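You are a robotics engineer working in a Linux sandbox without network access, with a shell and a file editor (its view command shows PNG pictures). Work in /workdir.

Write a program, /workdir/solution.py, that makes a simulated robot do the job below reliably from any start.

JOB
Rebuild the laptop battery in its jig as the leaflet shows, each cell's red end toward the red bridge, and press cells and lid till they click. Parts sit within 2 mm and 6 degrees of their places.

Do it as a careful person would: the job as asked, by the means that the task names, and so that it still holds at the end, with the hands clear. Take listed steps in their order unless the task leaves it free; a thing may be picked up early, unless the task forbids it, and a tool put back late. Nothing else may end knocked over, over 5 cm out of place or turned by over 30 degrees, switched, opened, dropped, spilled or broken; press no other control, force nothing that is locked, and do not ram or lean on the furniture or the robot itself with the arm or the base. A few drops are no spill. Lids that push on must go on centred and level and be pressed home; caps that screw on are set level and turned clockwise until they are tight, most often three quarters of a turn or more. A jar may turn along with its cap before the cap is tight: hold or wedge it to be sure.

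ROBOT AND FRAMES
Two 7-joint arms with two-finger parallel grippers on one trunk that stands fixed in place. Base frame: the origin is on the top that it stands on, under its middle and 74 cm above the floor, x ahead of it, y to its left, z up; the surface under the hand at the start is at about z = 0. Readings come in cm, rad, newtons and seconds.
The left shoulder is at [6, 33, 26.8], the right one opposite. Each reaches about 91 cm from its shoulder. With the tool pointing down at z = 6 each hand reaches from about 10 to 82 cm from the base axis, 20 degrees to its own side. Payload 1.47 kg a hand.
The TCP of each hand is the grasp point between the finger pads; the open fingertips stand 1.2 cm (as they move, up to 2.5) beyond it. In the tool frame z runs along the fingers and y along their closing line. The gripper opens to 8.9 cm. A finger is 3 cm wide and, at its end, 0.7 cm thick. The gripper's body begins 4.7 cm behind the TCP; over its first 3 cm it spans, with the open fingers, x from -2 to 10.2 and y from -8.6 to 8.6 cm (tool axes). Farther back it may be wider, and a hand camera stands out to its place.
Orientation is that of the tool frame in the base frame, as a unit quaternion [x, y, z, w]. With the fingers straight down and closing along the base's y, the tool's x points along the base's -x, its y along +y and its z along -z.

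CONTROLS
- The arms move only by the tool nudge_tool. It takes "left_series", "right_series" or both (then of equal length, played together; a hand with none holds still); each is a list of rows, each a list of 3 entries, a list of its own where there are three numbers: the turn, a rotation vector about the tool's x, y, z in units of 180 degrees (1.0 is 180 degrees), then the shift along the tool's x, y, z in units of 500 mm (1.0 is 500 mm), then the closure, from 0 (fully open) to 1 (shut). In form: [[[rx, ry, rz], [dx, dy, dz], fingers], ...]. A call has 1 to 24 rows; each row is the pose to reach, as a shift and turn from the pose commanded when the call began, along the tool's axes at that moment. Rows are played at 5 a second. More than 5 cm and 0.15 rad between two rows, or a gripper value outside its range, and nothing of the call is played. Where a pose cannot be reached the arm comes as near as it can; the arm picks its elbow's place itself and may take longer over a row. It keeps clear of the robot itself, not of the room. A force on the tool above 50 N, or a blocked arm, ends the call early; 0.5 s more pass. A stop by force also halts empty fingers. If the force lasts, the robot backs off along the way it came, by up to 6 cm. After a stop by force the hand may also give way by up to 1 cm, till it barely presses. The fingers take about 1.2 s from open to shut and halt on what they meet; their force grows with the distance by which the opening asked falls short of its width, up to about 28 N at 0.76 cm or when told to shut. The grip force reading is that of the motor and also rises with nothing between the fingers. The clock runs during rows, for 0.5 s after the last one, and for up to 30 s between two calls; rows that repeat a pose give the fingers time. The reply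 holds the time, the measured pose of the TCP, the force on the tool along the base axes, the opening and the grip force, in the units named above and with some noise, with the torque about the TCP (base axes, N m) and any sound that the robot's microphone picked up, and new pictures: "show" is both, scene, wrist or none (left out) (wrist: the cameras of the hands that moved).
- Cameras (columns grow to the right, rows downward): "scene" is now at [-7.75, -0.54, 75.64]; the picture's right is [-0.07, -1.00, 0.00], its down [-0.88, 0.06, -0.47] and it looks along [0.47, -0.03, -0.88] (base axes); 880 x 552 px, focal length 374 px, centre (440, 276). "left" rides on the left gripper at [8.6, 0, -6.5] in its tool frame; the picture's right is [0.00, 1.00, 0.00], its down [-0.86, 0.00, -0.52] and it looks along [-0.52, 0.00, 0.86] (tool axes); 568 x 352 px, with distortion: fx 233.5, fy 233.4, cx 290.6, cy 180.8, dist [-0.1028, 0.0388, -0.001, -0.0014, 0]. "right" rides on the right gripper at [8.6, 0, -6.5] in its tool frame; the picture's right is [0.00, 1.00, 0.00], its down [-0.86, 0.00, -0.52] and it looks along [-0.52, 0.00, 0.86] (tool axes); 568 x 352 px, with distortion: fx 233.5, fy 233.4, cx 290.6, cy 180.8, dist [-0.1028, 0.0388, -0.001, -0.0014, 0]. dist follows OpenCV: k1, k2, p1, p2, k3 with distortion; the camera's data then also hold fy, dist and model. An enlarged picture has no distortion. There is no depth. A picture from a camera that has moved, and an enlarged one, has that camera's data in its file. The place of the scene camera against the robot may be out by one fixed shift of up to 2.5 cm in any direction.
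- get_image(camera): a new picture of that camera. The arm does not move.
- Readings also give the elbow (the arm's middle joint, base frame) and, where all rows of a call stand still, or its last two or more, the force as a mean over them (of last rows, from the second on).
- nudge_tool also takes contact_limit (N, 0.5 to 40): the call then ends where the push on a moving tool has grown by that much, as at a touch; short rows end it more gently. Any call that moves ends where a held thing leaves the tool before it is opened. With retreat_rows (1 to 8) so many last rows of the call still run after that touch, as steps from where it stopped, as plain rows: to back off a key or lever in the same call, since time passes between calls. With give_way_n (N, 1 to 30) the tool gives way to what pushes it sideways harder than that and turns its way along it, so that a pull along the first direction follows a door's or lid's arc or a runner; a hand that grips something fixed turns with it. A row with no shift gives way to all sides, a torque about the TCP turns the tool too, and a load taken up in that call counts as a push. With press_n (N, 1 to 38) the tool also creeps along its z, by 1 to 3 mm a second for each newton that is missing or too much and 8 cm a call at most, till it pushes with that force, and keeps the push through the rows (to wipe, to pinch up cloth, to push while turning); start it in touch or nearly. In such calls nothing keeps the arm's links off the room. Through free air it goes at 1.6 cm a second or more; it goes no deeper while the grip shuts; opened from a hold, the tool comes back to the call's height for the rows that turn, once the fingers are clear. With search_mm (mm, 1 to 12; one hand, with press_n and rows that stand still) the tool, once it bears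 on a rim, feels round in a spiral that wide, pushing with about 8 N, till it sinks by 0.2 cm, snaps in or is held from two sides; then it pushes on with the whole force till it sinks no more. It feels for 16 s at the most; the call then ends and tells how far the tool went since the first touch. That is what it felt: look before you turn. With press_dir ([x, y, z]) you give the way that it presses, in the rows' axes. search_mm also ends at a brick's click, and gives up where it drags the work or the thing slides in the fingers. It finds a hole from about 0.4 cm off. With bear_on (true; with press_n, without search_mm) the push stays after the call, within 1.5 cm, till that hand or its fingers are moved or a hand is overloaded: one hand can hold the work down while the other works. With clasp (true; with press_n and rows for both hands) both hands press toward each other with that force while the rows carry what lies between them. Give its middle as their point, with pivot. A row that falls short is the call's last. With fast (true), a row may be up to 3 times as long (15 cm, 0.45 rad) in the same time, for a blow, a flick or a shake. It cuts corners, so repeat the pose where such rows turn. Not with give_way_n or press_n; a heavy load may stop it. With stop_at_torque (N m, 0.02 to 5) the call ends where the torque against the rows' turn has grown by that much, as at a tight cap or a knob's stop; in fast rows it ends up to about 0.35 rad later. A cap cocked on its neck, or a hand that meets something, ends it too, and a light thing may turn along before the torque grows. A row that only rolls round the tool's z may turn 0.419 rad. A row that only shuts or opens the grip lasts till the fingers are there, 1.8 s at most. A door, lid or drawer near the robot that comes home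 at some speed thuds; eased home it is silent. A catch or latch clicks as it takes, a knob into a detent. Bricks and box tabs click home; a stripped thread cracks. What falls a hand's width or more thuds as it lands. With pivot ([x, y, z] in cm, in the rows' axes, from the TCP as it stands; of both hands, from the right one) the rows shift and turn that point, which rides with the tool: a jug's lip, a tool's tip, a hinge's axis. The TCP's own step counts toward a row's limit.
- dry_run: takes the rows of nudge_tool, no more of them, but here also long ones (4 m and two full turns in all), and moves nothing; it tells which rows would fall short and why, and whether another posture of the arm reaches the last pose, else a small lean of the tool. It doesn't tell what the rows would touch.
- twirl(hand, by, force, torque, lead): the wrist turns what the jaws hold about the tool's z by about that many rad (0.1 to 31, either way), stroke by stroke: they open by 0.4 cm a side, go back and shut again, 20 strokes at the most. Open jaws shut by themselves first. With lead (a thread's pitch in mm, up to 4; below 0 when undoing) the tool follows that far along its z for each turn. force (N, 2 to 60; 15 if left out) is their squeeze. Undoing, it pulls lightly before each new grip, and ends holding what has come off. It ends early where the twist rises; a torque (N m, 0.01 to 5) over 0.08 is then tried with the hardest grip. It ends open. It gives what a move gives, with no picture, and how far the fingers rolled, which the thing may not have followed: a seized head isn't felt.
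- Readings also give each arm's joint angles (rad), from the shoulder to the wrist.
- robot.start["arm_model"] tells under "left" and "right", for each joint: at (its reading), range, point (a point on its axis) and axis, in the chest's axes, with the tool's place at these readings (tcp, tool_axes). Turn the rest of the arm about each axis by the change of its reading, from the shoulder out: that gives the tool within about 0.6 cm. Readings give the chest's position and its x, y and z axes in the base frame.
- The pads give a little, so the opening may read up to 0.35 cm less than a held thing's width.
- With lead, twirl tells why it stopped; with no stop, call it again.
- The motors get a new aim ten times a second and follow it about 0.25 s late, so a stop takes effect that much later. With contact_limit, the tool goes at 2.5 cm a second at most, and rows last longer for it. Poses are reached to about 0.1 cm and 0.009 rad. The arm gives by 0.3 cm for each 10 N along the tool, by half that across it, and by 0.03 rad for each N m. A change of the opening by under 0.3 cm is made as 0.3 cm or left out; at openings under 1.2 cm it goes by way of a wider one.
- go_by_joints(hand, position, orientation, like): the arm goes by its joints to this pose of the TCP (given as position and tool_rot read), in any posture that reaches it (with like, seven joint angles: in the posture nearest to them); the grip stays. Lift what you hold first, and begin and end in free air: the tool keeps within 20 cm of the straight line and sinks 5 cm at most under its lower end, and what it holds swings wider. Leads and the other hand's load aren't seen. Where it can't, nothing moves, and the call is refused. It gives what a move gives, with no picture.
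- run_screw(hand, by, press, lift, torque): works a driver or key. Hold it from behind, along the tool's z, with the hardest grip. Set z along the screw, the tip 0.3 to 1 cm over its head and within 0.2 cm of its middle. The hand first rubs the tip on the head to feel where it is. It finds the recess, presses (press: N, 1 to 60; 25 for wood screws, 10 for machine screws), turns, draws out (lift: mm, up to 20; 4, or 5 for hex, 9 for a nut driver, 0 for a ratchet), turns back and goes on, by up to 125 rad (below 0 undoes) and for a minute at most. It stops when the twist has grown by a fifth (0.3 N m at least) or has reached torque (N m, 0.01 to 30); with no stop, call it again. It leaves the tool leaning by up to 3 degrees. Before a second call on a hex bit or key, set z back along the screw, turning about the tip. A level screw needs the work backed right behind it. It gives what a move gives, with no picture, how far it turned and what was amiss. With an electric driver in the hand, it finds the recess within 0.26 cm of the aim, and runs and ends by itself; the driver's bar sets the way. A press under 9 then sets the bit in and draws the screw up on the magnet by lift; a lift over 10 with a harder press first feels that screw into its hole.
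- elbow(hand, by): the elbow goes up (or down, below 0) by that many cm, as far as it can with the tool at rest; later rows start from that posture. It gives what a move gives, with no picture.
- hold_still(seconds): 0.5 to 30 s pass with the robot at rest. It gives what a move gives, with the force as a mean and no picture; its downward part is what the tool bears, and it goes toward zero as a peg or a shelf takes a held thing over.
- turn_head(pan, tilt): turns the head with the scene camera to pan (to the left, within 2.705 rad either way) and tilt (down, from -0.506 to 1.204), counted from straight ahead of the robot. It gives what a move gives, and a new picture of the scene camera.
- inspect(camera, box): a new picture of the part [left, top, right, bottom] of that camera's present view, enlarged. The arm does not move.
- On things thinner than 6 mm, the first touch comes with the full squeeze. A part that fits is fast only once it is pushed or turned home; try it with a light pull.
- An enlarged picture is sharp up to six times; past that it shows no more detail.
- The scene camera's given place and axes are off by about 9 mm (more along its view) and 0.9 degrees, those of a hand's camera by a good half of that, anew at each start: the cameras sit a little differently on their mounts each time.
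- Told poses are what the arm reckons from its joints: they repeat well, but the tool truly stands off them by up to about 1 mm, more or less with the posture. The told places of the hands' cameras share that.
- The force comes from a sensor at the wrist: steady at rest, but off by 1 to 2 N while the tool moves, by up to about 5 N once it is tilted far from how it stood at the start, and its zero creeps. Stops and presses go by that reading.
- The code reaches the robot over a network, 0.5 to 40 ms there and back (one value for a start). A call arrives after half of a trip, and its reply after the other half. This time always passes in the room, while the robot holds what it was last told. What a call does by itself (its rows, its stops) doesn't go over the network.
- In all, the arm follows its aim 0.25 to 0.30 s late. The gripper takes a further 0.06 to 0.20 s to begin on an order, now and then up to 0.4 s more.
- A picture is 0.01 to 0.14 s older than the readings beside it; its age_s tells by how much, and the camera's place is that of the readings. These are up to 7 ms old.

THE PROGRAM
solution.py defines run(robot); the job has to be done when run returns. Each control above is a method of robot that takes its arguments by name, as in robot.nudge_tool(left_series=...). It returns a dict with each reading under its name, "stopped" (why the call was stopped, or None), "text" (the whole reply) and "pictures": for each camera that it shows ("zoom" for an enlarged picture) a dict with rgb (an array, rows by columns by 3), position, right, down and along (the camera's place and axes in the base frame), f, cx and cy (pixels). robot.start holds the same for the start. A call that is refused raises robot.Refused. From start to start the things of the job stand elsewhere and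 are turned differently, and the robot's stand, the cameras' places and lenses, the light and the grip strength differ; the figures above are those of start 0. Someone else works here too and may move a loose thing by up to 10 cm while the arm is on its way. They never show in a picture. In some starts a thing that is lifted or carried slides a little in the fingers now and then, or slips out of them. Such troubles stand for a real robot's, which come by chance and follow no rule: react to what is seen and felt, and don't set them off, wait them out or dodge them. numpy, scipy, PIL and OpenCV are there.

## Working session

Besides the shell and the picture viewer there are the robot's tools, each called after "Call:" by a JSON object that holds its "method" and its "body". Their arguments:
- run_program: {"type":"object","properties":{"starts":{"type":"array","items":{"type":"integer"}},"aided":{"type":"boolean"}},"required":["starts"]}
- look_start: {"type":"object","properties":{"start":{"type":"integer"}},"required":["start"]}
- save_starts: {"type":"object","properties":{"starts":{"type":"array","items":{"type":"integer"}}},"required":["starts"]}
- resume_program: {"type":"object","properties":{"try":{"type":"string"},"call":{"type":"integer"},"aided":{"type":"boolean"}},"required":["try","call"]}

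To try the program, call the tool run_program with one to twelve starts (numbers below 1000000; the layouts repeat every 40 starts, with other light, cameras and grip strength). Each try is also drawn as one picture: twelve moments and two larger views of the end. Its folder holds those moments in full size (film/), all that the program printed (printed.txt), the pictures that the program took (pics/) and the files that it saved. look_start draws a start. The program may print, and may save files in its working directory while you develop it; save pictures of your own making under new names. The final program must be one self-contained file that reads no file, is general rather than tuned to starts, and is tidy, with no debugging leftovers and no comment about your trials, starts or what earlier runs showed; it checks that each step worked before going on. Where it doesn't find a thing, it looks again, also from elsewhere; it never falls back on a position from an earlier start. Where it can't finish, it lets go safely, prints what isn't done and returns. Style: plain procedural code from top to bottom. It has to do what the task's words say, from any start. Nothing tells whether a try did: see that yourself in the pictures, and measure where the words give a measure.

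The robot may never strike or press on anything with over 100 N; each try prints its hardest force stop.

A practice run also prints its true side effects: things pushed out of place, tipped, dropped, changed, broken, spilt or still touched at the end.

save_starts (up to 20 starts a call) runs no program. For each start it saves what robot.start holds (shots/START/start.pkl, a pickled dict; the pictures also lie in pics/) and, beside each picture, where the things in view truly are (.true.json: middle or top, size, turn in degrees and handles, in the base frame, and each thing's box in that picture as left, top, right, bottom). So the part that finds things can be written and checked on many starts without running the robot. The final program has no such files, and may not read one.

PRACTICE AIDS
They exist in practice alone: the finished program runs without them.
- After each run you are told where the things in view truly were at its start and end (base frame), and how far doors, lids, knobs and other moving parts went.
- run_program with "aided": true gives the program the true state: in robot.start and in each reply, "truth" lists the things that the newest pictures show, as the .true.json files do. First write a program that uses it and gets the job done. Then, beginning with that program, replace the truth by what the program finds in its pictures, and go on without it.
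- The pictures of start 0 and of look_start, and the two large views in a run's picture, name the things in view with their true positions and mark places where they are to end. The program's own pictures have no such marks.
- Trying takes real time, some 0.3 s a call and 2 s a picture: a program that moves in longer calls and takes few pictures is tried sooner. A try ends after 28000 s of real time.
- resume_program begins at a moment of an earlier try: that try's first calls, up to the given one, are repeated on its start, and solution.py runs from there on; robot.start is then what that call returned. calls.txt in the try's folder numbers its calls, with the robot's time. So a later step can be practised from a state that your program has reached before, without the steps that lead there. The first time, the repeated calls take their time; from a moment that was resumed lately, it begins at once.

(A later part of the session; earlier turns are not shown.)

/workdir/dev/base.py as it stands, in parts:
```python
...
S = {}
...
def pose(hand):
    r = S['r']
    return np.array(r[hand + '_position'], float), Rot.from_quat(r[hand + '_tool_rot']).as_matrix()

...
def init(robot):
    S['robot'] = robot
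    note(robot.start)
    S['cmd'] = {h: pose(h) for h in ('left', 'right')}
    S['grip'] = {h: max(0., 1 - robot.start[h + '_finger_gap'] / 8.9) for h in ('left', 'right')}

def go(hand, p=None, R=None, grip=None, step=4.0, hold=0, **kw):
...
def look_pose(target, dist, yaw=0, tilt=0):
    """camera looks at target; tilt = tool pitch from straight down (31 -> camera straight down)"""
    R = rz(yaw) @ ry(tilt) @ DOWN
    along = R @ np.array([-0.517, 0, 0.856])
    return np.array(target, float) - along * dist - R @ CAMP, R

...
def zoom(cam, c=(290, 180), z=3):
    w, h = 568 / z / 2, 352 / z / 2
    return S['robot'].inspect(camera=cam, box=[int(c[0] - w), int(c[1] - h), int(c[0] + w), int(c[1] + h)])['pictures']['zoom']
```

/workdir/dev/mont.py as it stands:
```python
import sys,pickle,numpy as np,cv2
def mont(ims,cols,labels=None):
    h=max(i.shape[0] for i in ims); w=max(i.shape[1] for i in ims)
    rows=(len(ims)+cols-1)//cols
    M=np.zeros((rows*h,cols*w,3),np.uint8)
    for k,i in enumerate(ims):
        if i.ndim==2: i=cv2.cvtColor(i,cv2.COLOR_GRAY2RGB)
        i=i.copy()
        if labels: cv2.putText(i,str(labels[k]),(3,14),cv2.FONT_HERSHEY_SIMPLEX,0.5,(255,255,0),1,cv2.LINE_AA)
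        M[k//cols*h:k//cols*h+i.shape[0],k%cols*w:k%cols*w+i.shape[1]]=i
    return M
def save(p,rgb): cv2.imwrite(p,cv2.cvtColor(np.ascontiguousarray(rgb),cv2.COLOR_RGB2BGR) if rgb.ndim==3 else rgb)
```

```bash
cd /workdir; head -30 runs/005_start3/printed.txt; cat runs/005_start3/calls.txt | head -20; python3 - <<'E'
import sys,glob
sys.path.insert(0,'/workdir/dev')
from mont import *
fs=sorted(glob.glob('/workdir/runs/005_start3/pics/*zoom*.png'))
ims=[cv2.imread(f)[...,::-1] for f in fs]
print(ims[0].shape)
save('/workdir/view/a.png',mont(ims[:12],3,list(range(12))))
E
```

```text
[34.76910164 -0.2        15.99932256]
[34.79, -0.14, 15.95] [1.131, 0.332, -0.51, 1.868, 0.459, 1.471, -2.695] [14.2, -21.6, 53.01]
[34.77823325 -9.2        11.99928298]
[34.76, -9.2, 12.01] [1.108, 0.237, -0.606, 2.121, 0.386, 1.344, -2.847] [13.61, -24.41, 54.3]
[34.77823325 -3.2        11.99928298]
[34.76, -3.1, 11.98] [1.119, 0.337, -0.525, 1.984, 0.461, 1.372, -2.775] [14.49, -21.58, 52.9]
[34.77823325  3.2        11.99928298]
[34.77, 3.26, 11.99] [1.152, 0.463, -0.49, 1.808, 0.538, 1.417, -2.705] [15.31, -18.3, 50.99]
[34.77823325  9.2        11.99928298]
[34.73, 9.24, 12.05] [1.136, 0.583, -0.421, 1.611, 0.579, 1.463, -2.618] [16.4, -15.62, 48.61]
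[27.24229086  9.2        12.15651051]
[27.24, 9.24, 12.21] [1.716, 0.133, -0.564, 2.26, -0.138, 0.702, -1.878] [7.6, -24.4, 55.33]
[27.24229086  3.2        12.15651051]
[27.25, 3.25, 12.16] [1.679, -0.058, -0.583, 2.456, -0.302, 0.674, -1.813] [8.6, -30.01, 56.28]
[27.24229086 -3.2        12.15651051]
[27.19, -3.14, 12.16] [1.635, -0.283, -0.634, 2.635, -0.499, 0.702, -1.749] [9.4, -36.89, 56.12]
[27.24229086 -9.2        12.15651051]
[27.21, -9.21, 12.14] [1.491, -0.501, -0.618, 2.789, -0.632, 0.761, -1.759] [8.2, -43.49, 54.61]
[ 30.8        -12.75770914  12.15651051]
[30.63, -12.53, 12.17] [2.159, -2.018, -1.185, 2.67, -1.459, 1.969, -3.063] [25.21, -53.0, 15.88]
[30.8        -6.75770914 12.15651051]
[30.75, -6.56, 12.24] [2.318, -1.749, -1.253, 2.557, -1.435, 1.728, -2.967] [29.51, -51.01, 23.2]
[30.8         5.64229086 12.15651051]
[31.02, 5.86, 12.23] [2.74, -1.58, -1.333, 2.243, -1.478, 1.599, -2.845] [35.01, -39.8, 27.8]
[ 43.3        -25.75770914  12.25651051]
[35.63, -6.69, 12.33] [2.438, -2.019, -1.155, 2.435, -1.593, 2.004, -3.063] [29.91, -46.98, 16.02]
[ 47.27823325 -22.2         12.09928298]
[39.72, -3.18, 12.17] [2.69, -1.564, -1.401, 1.737, -0.988, 1.85, -1.703] [34.6, -41.11, 27.92]
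[ 39.74229086 -22.2         12.25651051]
[32.16, -3.04, 12.33] [2.536, -1.386, -1.304, 2.428, -1.414, 1.655, -1.271] [32.31, -45.09, 33.6]
1 2.3 s nudge_tool
2 2.4 s inspect
3 3.7 s nudge_tool
4 3.8 s inspect
5 4.9 s nudge_tool
6 4.9 s inspect
7 6.1 s nudge_tool
8 6.1 s inspect
9 7.3 s nudge_tool
10 7.3 s inspect
11 9.3 s nudge_tool
12 9.3 s inspect
13 10.5 s nudge_tool
14 10.5 s inspect
15 11.7 s nudge_tool
16 11.7 s inspect
17 12.9 s nudge_tool
18 12.9 s inspect
19 16.2 s nudge_tool
20 16.2 s inspect
(351, 568, 3)
```

View /workdir/view/a.png

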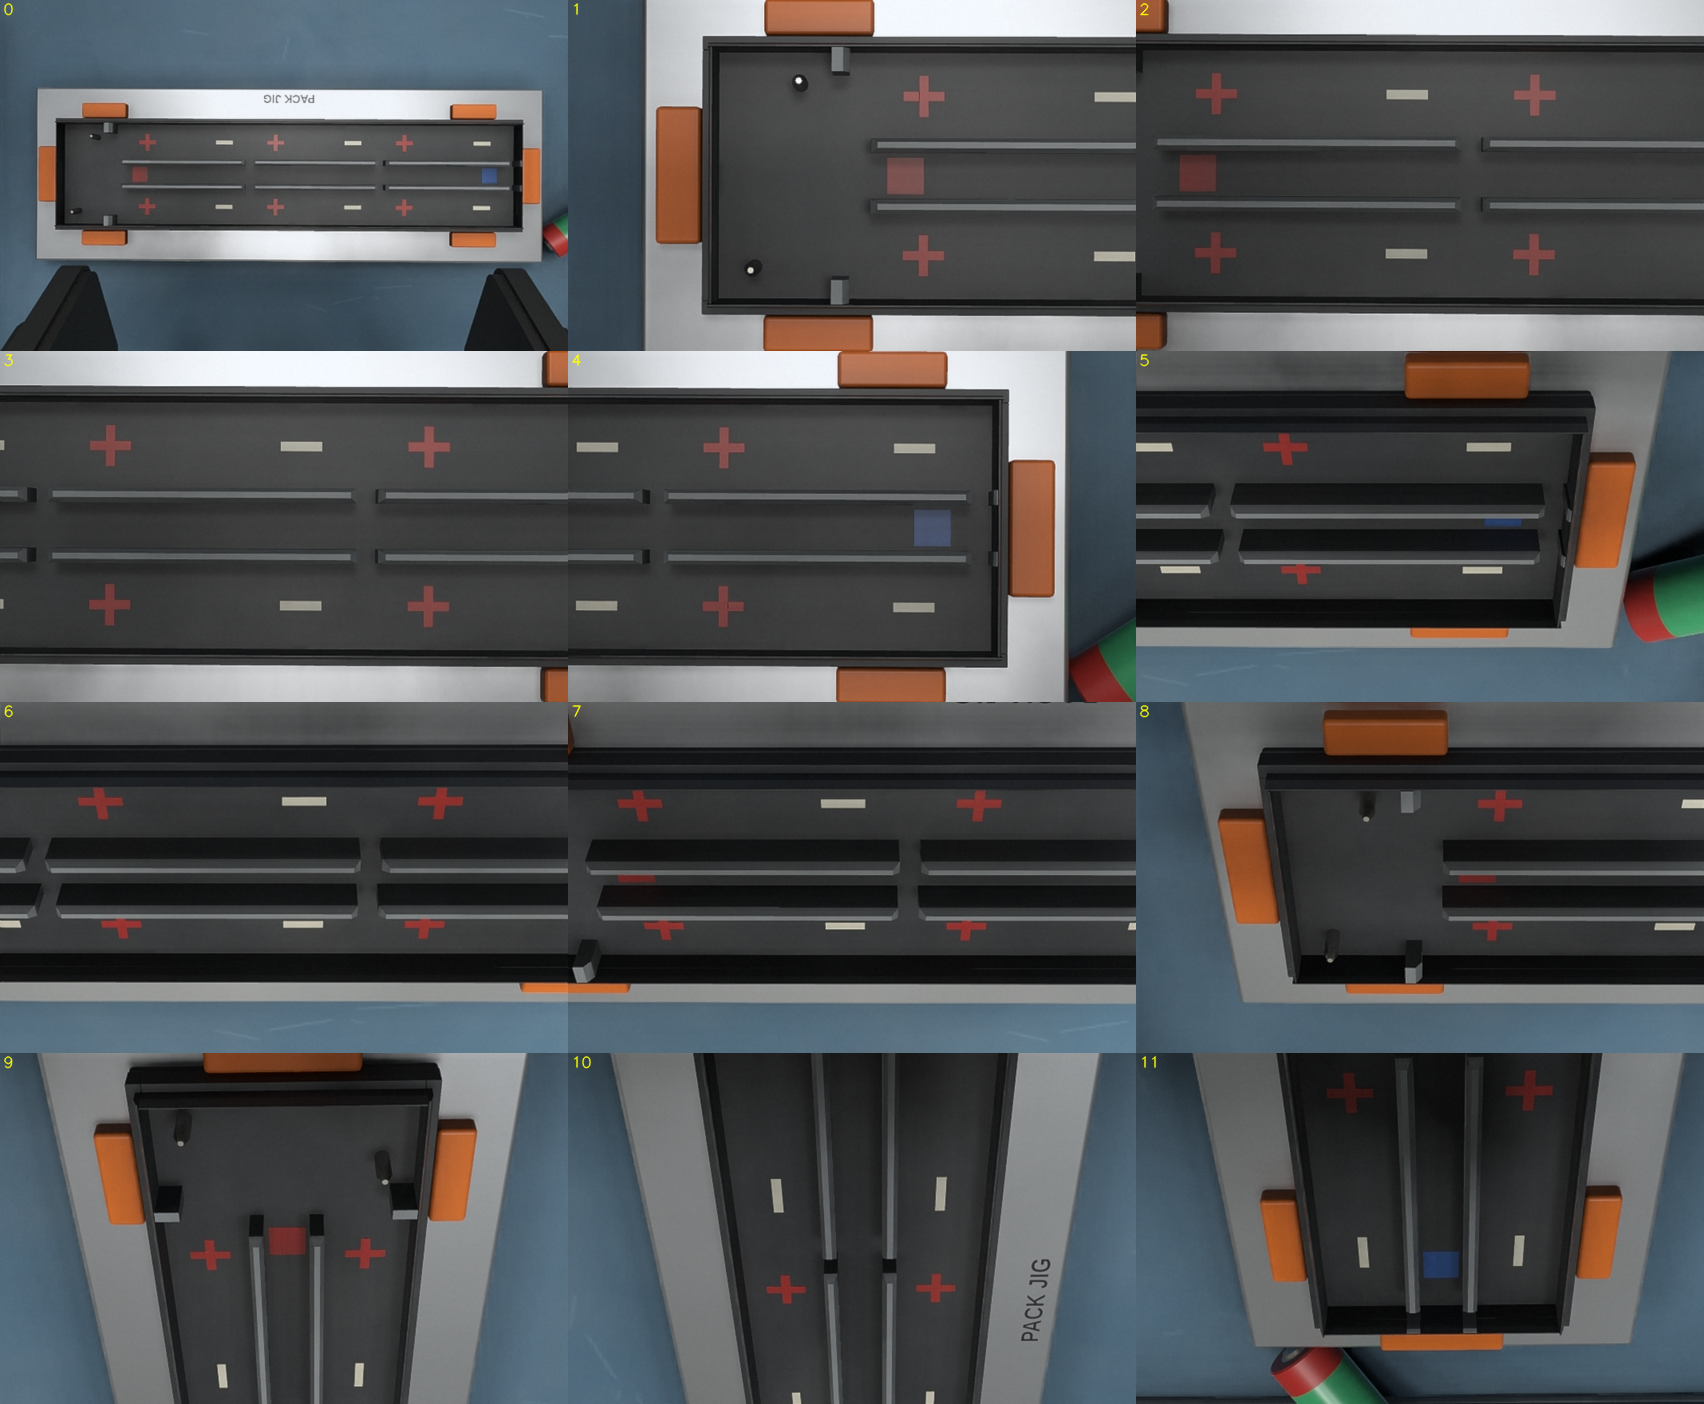

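```bash
cd /workdir; cat dev/base.py > solution.py; cat >> solution.py <<'E'
def run(robot):
    init(robot)
    for tgt,d,yaw,tilt,z in [
        ([43.3,-22.2,2.1],19,0,31,5),([43.3,-22.2,2.1],19,0,-10,5),([43.3,-22.2,2.1],19,-60,-10,5),([43.3,-22.2,2.1],19,-140,-10,5),([43.3,-22.2,2.1],19,-220,-10,5),
        ([39.3,-22.4,1.6],19,-180,-15,5),([34.5,-22.2,1.6],19,-180,-15,5),([24.9,-21.8,1.6],19,-180,-15,5),([34.5,-22.2,1.6],19,-90,-10,5),
        ([39.3,-22.4,1.6],19,0,-10,5),([34.5,-22.2,1.6],19,0,-10,5),([24.9,-21.8,1.6],19,0,-10,5),
        ([39.3,-22.4,1.6],19,0,31,5),([34.5,-22.2,1.6],19,0,31,5),([24.9,-21.8,1.6],19,0,31,5),
        ([44,-32,2],20,0,31,4),([26,-32,2],20,0,31,4),([35,-32,2],24,-90,31,2),([44,-32,2],20,-90,-20,4),([35,-32,2],20,-90,-20,4),([26,-32,2],20,-90,-20,4),
        ([46,-32,2],20,-180,-20,4),([46,-22,1.5],20,-180,-20,4),([32.8,16.8,1.8],20,-20,0,4),]:
        p,R=look_pose(tgt,d,yaw,tilt)
        print(p)
        r=go('right',p,R,hold=1)
        print(r['right_position'],r['right_joint angles'],r['right_elbow'])
        if np.linalg.norm(np.array(r['right_position'])-p)>0.3: print(r['text']); S['cmd']['right']=pose('right')
        pic=zoom('right',z=z)
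    print(r['text'])
E
```

```text
(no output)
```

Call:
{"method": "run_program", "body": {"starts": [3]}}

```text
start 3: the program ran to its end; ended at 52 s after 48 calls; force stops 0; side effects: pack leaflet is still touched; picture: runs/006_start3/film.png
truly, at the start (base frame, cm): protection board middle [43.3, -22.2, 2.1], turned -58.0 degrees; blue contact bridge middle [24.9, -21.8, 1.6], turned -2.0 degrees; white contact bridge middle [29.7, -22.0, 1.6], turned -2.0 degrees; white contact bridge middle [34.5, -22.2, 1.6], turned -2.0 degrees; red contact bridge middle [39.3, -22.4, 1.6], turned -2.0 degrees; round cell middle [23.1, 33.1, 1.7], turned 95.0 degrees; round cell middle [24.8, 21.3, 1.7], turned 44.0 degrees; round cell middle [34.4, 35.1, 1.5], turned 179.0 degrees; round cell middle [32.8, 16.8, 1.8], turned -53.0 degrees; round cell middle [53.9, 30.9, 0.9], turned -91.0 degrees; round cell middle [38.9, 20.8, 1.6], turned 108.0 degrees; battery lid middle [35.3, -32.0, 1.5], turned -2.0 degrees; cell tray middle [33.8, 26.8, 1.0], turned -90.0 degrees; pack parts tray middle [35.5, -27.5, 0.8], turned -92.0 degrees; battery shell middle [30.8, -0.2, 2.0], turned -90.0 degrees; pack jig middle [30.8, -0.2, 1.0], turned -90.0 degrees
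truly, at the end (base frame, cm): protection board middle [43.3, -22.2, 2.1], turned -58.0 degrees; blue contact bridge middle [24.9, -21.8, 1.6], turned -2.0 degrees; white contact bridge middle [29.7, -22.0, 1.6], turned -2.0 degrees; white contact bridge middle [34.5, -22.2, 1.6], turned -2.0 degrees; red contact bridge middle [39.3, -22.4, 1.6], turned -2.0 degrees; round cell middle [16.2, 39.5, 1.7], turned 110.0 degrees; round cell middle [20.3, 28.5, 1.7], turned 59.0 degrees; round cell middle [26.0, 44.5, 1.5], turned -165.0 degrees; round cell middle [28.7, 25.6, 0.9], turned 18.0 degrees; round cell middle [55.4, 48.0, 0.9], turned -111.0 degrees; round cell middle [33.9, 31.9, 1.5], turned 124.0 degrees; battery lid middle [35.3, -32.0, 1.5], turned -2.0 degrees; battery shell middle [27.5, 0.4, 2.0], turned -77.0 degrees; battery leaflet middle [48.7, 28.8, 16.1], turned -162.0 degrees; pack jig middle [27.4, 0.4, 1.0], turned -77.0 degrees; cell tray middle [27.5, 36.2, 1.0], turned -75.0 degrees
]
[ 43.28051615 -22.4         10.59927309]
[43.3, -22.45, 10.54] [2.218, -0.969, -1.749, 1.955, -0.634, 1.578, -2.337] [25.0, -49.6, 42.7]
[ 38.48051615 -22.2         10.59927309]
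[38.51, -22.18, 10.54] [2.084, -0.941, -1.656, 2.147, -0.62, 1.515, -2.283] [22.29, -51.3, 43.72]
[ 28.88051615 -21.8         10.59927309]
[28.8, -21.8, 10.59] [1.824, -0.935, -1.45, 2.487, -0.585, 1.429, -2.183] [16.81, -54.2, 44.71]
[ 47.97823325 -32.          11.99928298]
[47.95, -32.03, 11.94] [2.152, -0.984, -1.787, 1.768, -0.696, 1.728, -2.534] [23.99, -51.1, 42.09]
[ 29.97823325 -32.          11.99928298]
[29.94, -31.96, 11.98] [1.515, -0.941, -1.381, 2.471, -0.642, 1.59, -2.412] [9.82, -56.3, 44.88]
[ 35.         -35.96910164  15.99932256]
[34.99, -35.97, 15.99] [0.794, -0.948, -1.197, 2.641, -0.363, 1.101, -1.527] [-6.4, -52.6, 45.51]
[ 44.         -26.73268092  11.38442058]
[43.99, -26.67, 11.37] [1.152, -0.021, -0.827, 2.416, -0.445, 0.909, -0.935] [10.69, -31.9, 56.2]
[ 35.         -26.73268092  11.38442058]
[35.02, -26.7, 11.4] [1.141, -0.379, -0.721, 2.672, -0.654, 1.045, -0.672] [6.21, -41.0, 55.51]
[ 26.         -26.73268092  11.38442058]
[25.97, -26.73, 11.38] [1.105, -0.716, -0.541, 2.906, -0.649, 1.22, -0.51] [1.3, -48.4, 51.89]
[ 51.26731908 -32.          11.38442058]
[51.29, -31.98, 11.33] [0.764, 0.51, -0.855, 1.874, 0.354, 1.311, -0.251] [21.21, -23.89, 50.7]
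[ 51.26731908 -22.          10.88442058]
[51.25, -21.97, 10.92] [0.897, 0.538, -0.808, 1.827, 0.421, 1.328, -0.091] [20.3, -21.2, 50.1]
[31.16493484 17.39511505 12.42      ]
[31.28, 17.35, 12.49] [1.257, 0.417, -0.171, 1.806, 0.089, 0.918, -1.745] [12.0, -17.5, 51.49]
clock: 51.6
left_position: [39.83, 23.68, 31.0]
left_tool_rot: [-0.001, 1.0, 0.0, 0.001]
left_contact_force: [0.1, 1.4, 0.2]
left_moment: [0.08, 0.03, 0.04]
left_finger_gap: 8.88
left_grip_force: 0.0
left_joint angles: [0.63, -0.461, -0.29, 2.225, -0.131, 1.36, -2.744]
left_elbow: [0.0, 39.2, 55.32]
right_position: [31.28, 17.35, 12.49]
right_tool_rot: [0.174, 0.985, 0.004, 0.001]
right_contact_force: [0.5, -3.6, 0.8]
right_moment: [0.29, 0.03, -0.11]
right_finger_gap: 8.88
right_grip_force: 0.0
right_joint angles: [1.257, 0.417, -0.171, 1.806, 0.089, 0.918, -1.745]
right_elbow: [12.0, -17.5, 51.49]
right joints allow a turn about the tool's z of: [5.236, -1.396]
the right wrist leant on something, up to 8 N
chest position: [-0.02, -0.01, 26.8]
chest axes: [[1.0, 0.0, 0.0], [0.0, 1.0, 0.0], [0.0, 0.0, 1.0]]
head pan, tilt: [0.056, 1.018]
```

```bash
cd /workdir; cat > dev/zm.py <<'E'
import sys,glob
sys.path.insert(0,'/workdir/dev')
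from mont import *
run=sorted(glob.glob('/workdir/runs/*'))[-1] if sys.argv[1]=='-' else glob.glob('/workdir/runs/'+sys.argv[1]+'*')[0]
pat=sys.argv[4] if len(sys.argv)>4 else 'zoom'
fs=sorted(glob.glob(run+f'/pics/*{pat}*.png'))
a,b=int(sys.argv[2]),int(sys.argv[3])
print(run,len(fs))
fs=fs[a:b]
ims=[cv2.imread(f)[...,::-1] for f in fs]
save('/workdir/view/a.png',mont(ims,3,[f.split('/')[-1] for f in fs]))
E
python3 dev/zm.py - 0 12; cp view/a.png view/b.png; python3 dev/zm.py - 12 24; head -80 runs/006*/printed.txt
```

```text
/workdir/runs/006_start3 24
/workdir/runs/006_start3 24
[ 47.28051615 -22.2         11.09927309]
[47.26, -22.24, 11.08] [0.428, 0.44, -0.265, 1.812, 0.199, 1.45, -3.065] [22.1, -27.2, 51.21]
[ 40.40007931 -22.2         11.50329118]
[40.37, -22.24, 11.54] [0.489, -0.284, -0.182, 2.742, -0.208, 0.522, -2.658] [3.51, -35.4, 56.42]
[ 41.85003966 -19.68859501  11.50329118]
[41.79, -19.7, 11.55] [0.372, -0.119, 0.056, 2.536, -0.244, 0.724, -1.487] [7.51, -32.09, 56.49]
[ 45.52146813 -20.33596691  11.50329118]
[45.55, -20.29, 11.46] [0.307, 0.099, 0.031, 2.244, -0.077, 0.962, -0.309] [13.69, -30.42, 55.4]
[ 45.52146813 -24.06403309  11.50329118]
[45.51, -24.1, 11.43] [0.237, 0.037, -0.075, 2.335, 0.173, 0.892, 0.747] [12.23, -31.9, 55.89]
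[ 43.00843644 -22.4         10.71476408]
[43.01, -22.38, 10.72] [0.262, 0.087, -0.017, 2.281, 0.077, 1.028, 0.194] [13.5, -31.12, 55.5]
[ 38.20843644 -22.2         10.71476408]
[38.13, -22.21, 10.7] [0.279, -0.054, 0.003, 2.45, 0.087, 0.997, 0.223] [9.49, -31.98, 56.32]
[ 28.60843644 -21.8         10.71476408]
[28.57, -21.77, 10.67] [0.328, -0.363, 0.059, 2.749, 0.14, 1.0, 0.288] [0.7, -34.51, 56.11]
[ 34.5        -19.30007931  11.00329118]
[34.46, -19.23, 10.97] [0.501, -0.258, 0.035, 2.67, -0.194, 0.829, -0.899] [3.8, -34.02, 56.5]
[ 36.40007931 -22.4         11.00329118]
[36.33, -22.4, 10.98] [0.705, -0.438, -0.398, 2.857, -0.424, 0.567, -2.468] [1.18, -39.79, 55.39]
[ 31.60007931 -22.2         11.00329118]
[31.56, -22.17, 11.04] [0.691, -0.642, -0.318, 2.99, -0.438, 0.653, -2.388] [-3.4, -42.9, 53.3]
[ 22.00007931 -21.8         11.00329118]
[21.99, -21.8, 11.03] [1.265, -1.4, -0.728, 3.163, -0.902, 1.337, -1.824] [0.91, -61.0, 35.6]
[ 43.28051615 -22.4         10.59927309]
[43.3, -22.45, 10.54] [2.218, -0.969, -1.749, 1.955, -0.634, 1.578, -2.337] [25.0, -49.6, 42.7]
[ 38.48051615 -22.2         10.59927309]
[38.51, -22.18, 10.54] [2.084, -0.941, -1.656, 2.147, -0.62, 1.515, -2.283] [22.29, -51.3, 43.72]
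[ 28.88051615 -21.8         10.59927309]
[28.8, -21.8, 10.59] [1.824, -0.935, -1.45, 2.487, -0.585, 1.429, -2.183] [16.81, -54.2, 44.71]
[ 47.97823325 -32.          11.99928298]
[47.95, -32.03, 11.94] [2.152, -0.984, -1.787, 1.768, -0.696, 1.728, -2.534] [23.99, -51.1, 42.09]
[ 29.97823325 -32.          11.99928298]
[29.94, -31.96, 11.98] [1.515, -0.941, -1.381, 2.471, -0.642, 1.59, -2.412] [9.82, -56.3, 44.88]
[ 35.         -35.96910164  15.99932256]
[34.99, -35.97, 15.99] [0.794, -0.948, -1.197, 2.641, -0.363, 1.101, -1.527] [-6.4, -52.6, 45.51]
[ 44.         -26.73268092  11.38442058]
[43.99, -26.67, 11.37] [1.152, -0.021, -0.827, 2.416, -0.445, 0.909, -0.935] [10.69, -31.9, 56.2]
[ 35.         -26.73268092  11.38442058]
[35.02, -26.7, 11.4] [1.141, -0.379, -0.721, 2.672, -0.654, 1.045, -0.672] [6.21, -41.0, 55.51]
[ 26.         -26.73268092  11.38442058]
[25.97, -26.73, 11.38] [1.105, -0.716, -0.541, 2.906, -0.649, 1.22, -0.51] [1.3, -48.4, 51.89]
[ 51.26731908 -32.          11.38442058]
[51.29, -31.98, 11.33] [0.764, 0.51, -0.855, 1.874, 0.354, 1.311, -0.251] [21.21, -23.89, 50.7]
[ 51.26731908 -22.          10.88442058]
[51.25, -21.97, 10.92] [0.897, 0.538, -0.808, 1.827, 0.421, 1.328, -0.091] [20.3, -21.2, 50.1]
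[31.16493484 17.39511505 12.42      ]
[31.28, 17.35, 12.49] [1.257, 0.417, -0.171, 1.806, 0.089, 0.918, -1.745] [12.0, -17.5, 51.49]
clock: 51.6
left_position: [39.83, 23.68, 31.0]
left_tool_rot: [-0.001, 1.0, 0.0, 0.001]
left_contact_force: [0.1, 1.4, 0.2]
left_moment: [0.08, 0.03, 0.04]
left_finger_gap: 8.88
left_grip_force: 0.0
left_joint angles: [0.63, -0.461, -0.29, 2.225, -0.131, 1.36, -2.744]
left_elbow: [0.0, 39.2, 55.32]
right_position: [31.28, 17.35, 12.49]
right_tool_rot: [0.174, 0.985, 0.004, 0.001]
right_contact_force: [0.5, -3.6, 0.8]
right_moment: [0.29, 0.03, -0.11]
right_finger_gap: 8.88
right_grip_force: 0.0
right_joint angles: [1.257, 0.417, -0.171, 1.806, 0.089, 0.918, -1.745]
right_elbow: [12.0, -17.5, 51.49]
right joints allow a turn about the tool's z of: [5.236, -1.396]
the right wrist leant on something, up to 8 N
chest position: [-0.02, -0.01, 26.8]
chest axes: [[1.0, 0.0, 0.0], [0.0, 1.0, 0.0], [0.0, 0.0, 1.0]]
head pan, tilt: [0.056, 1.018]
```

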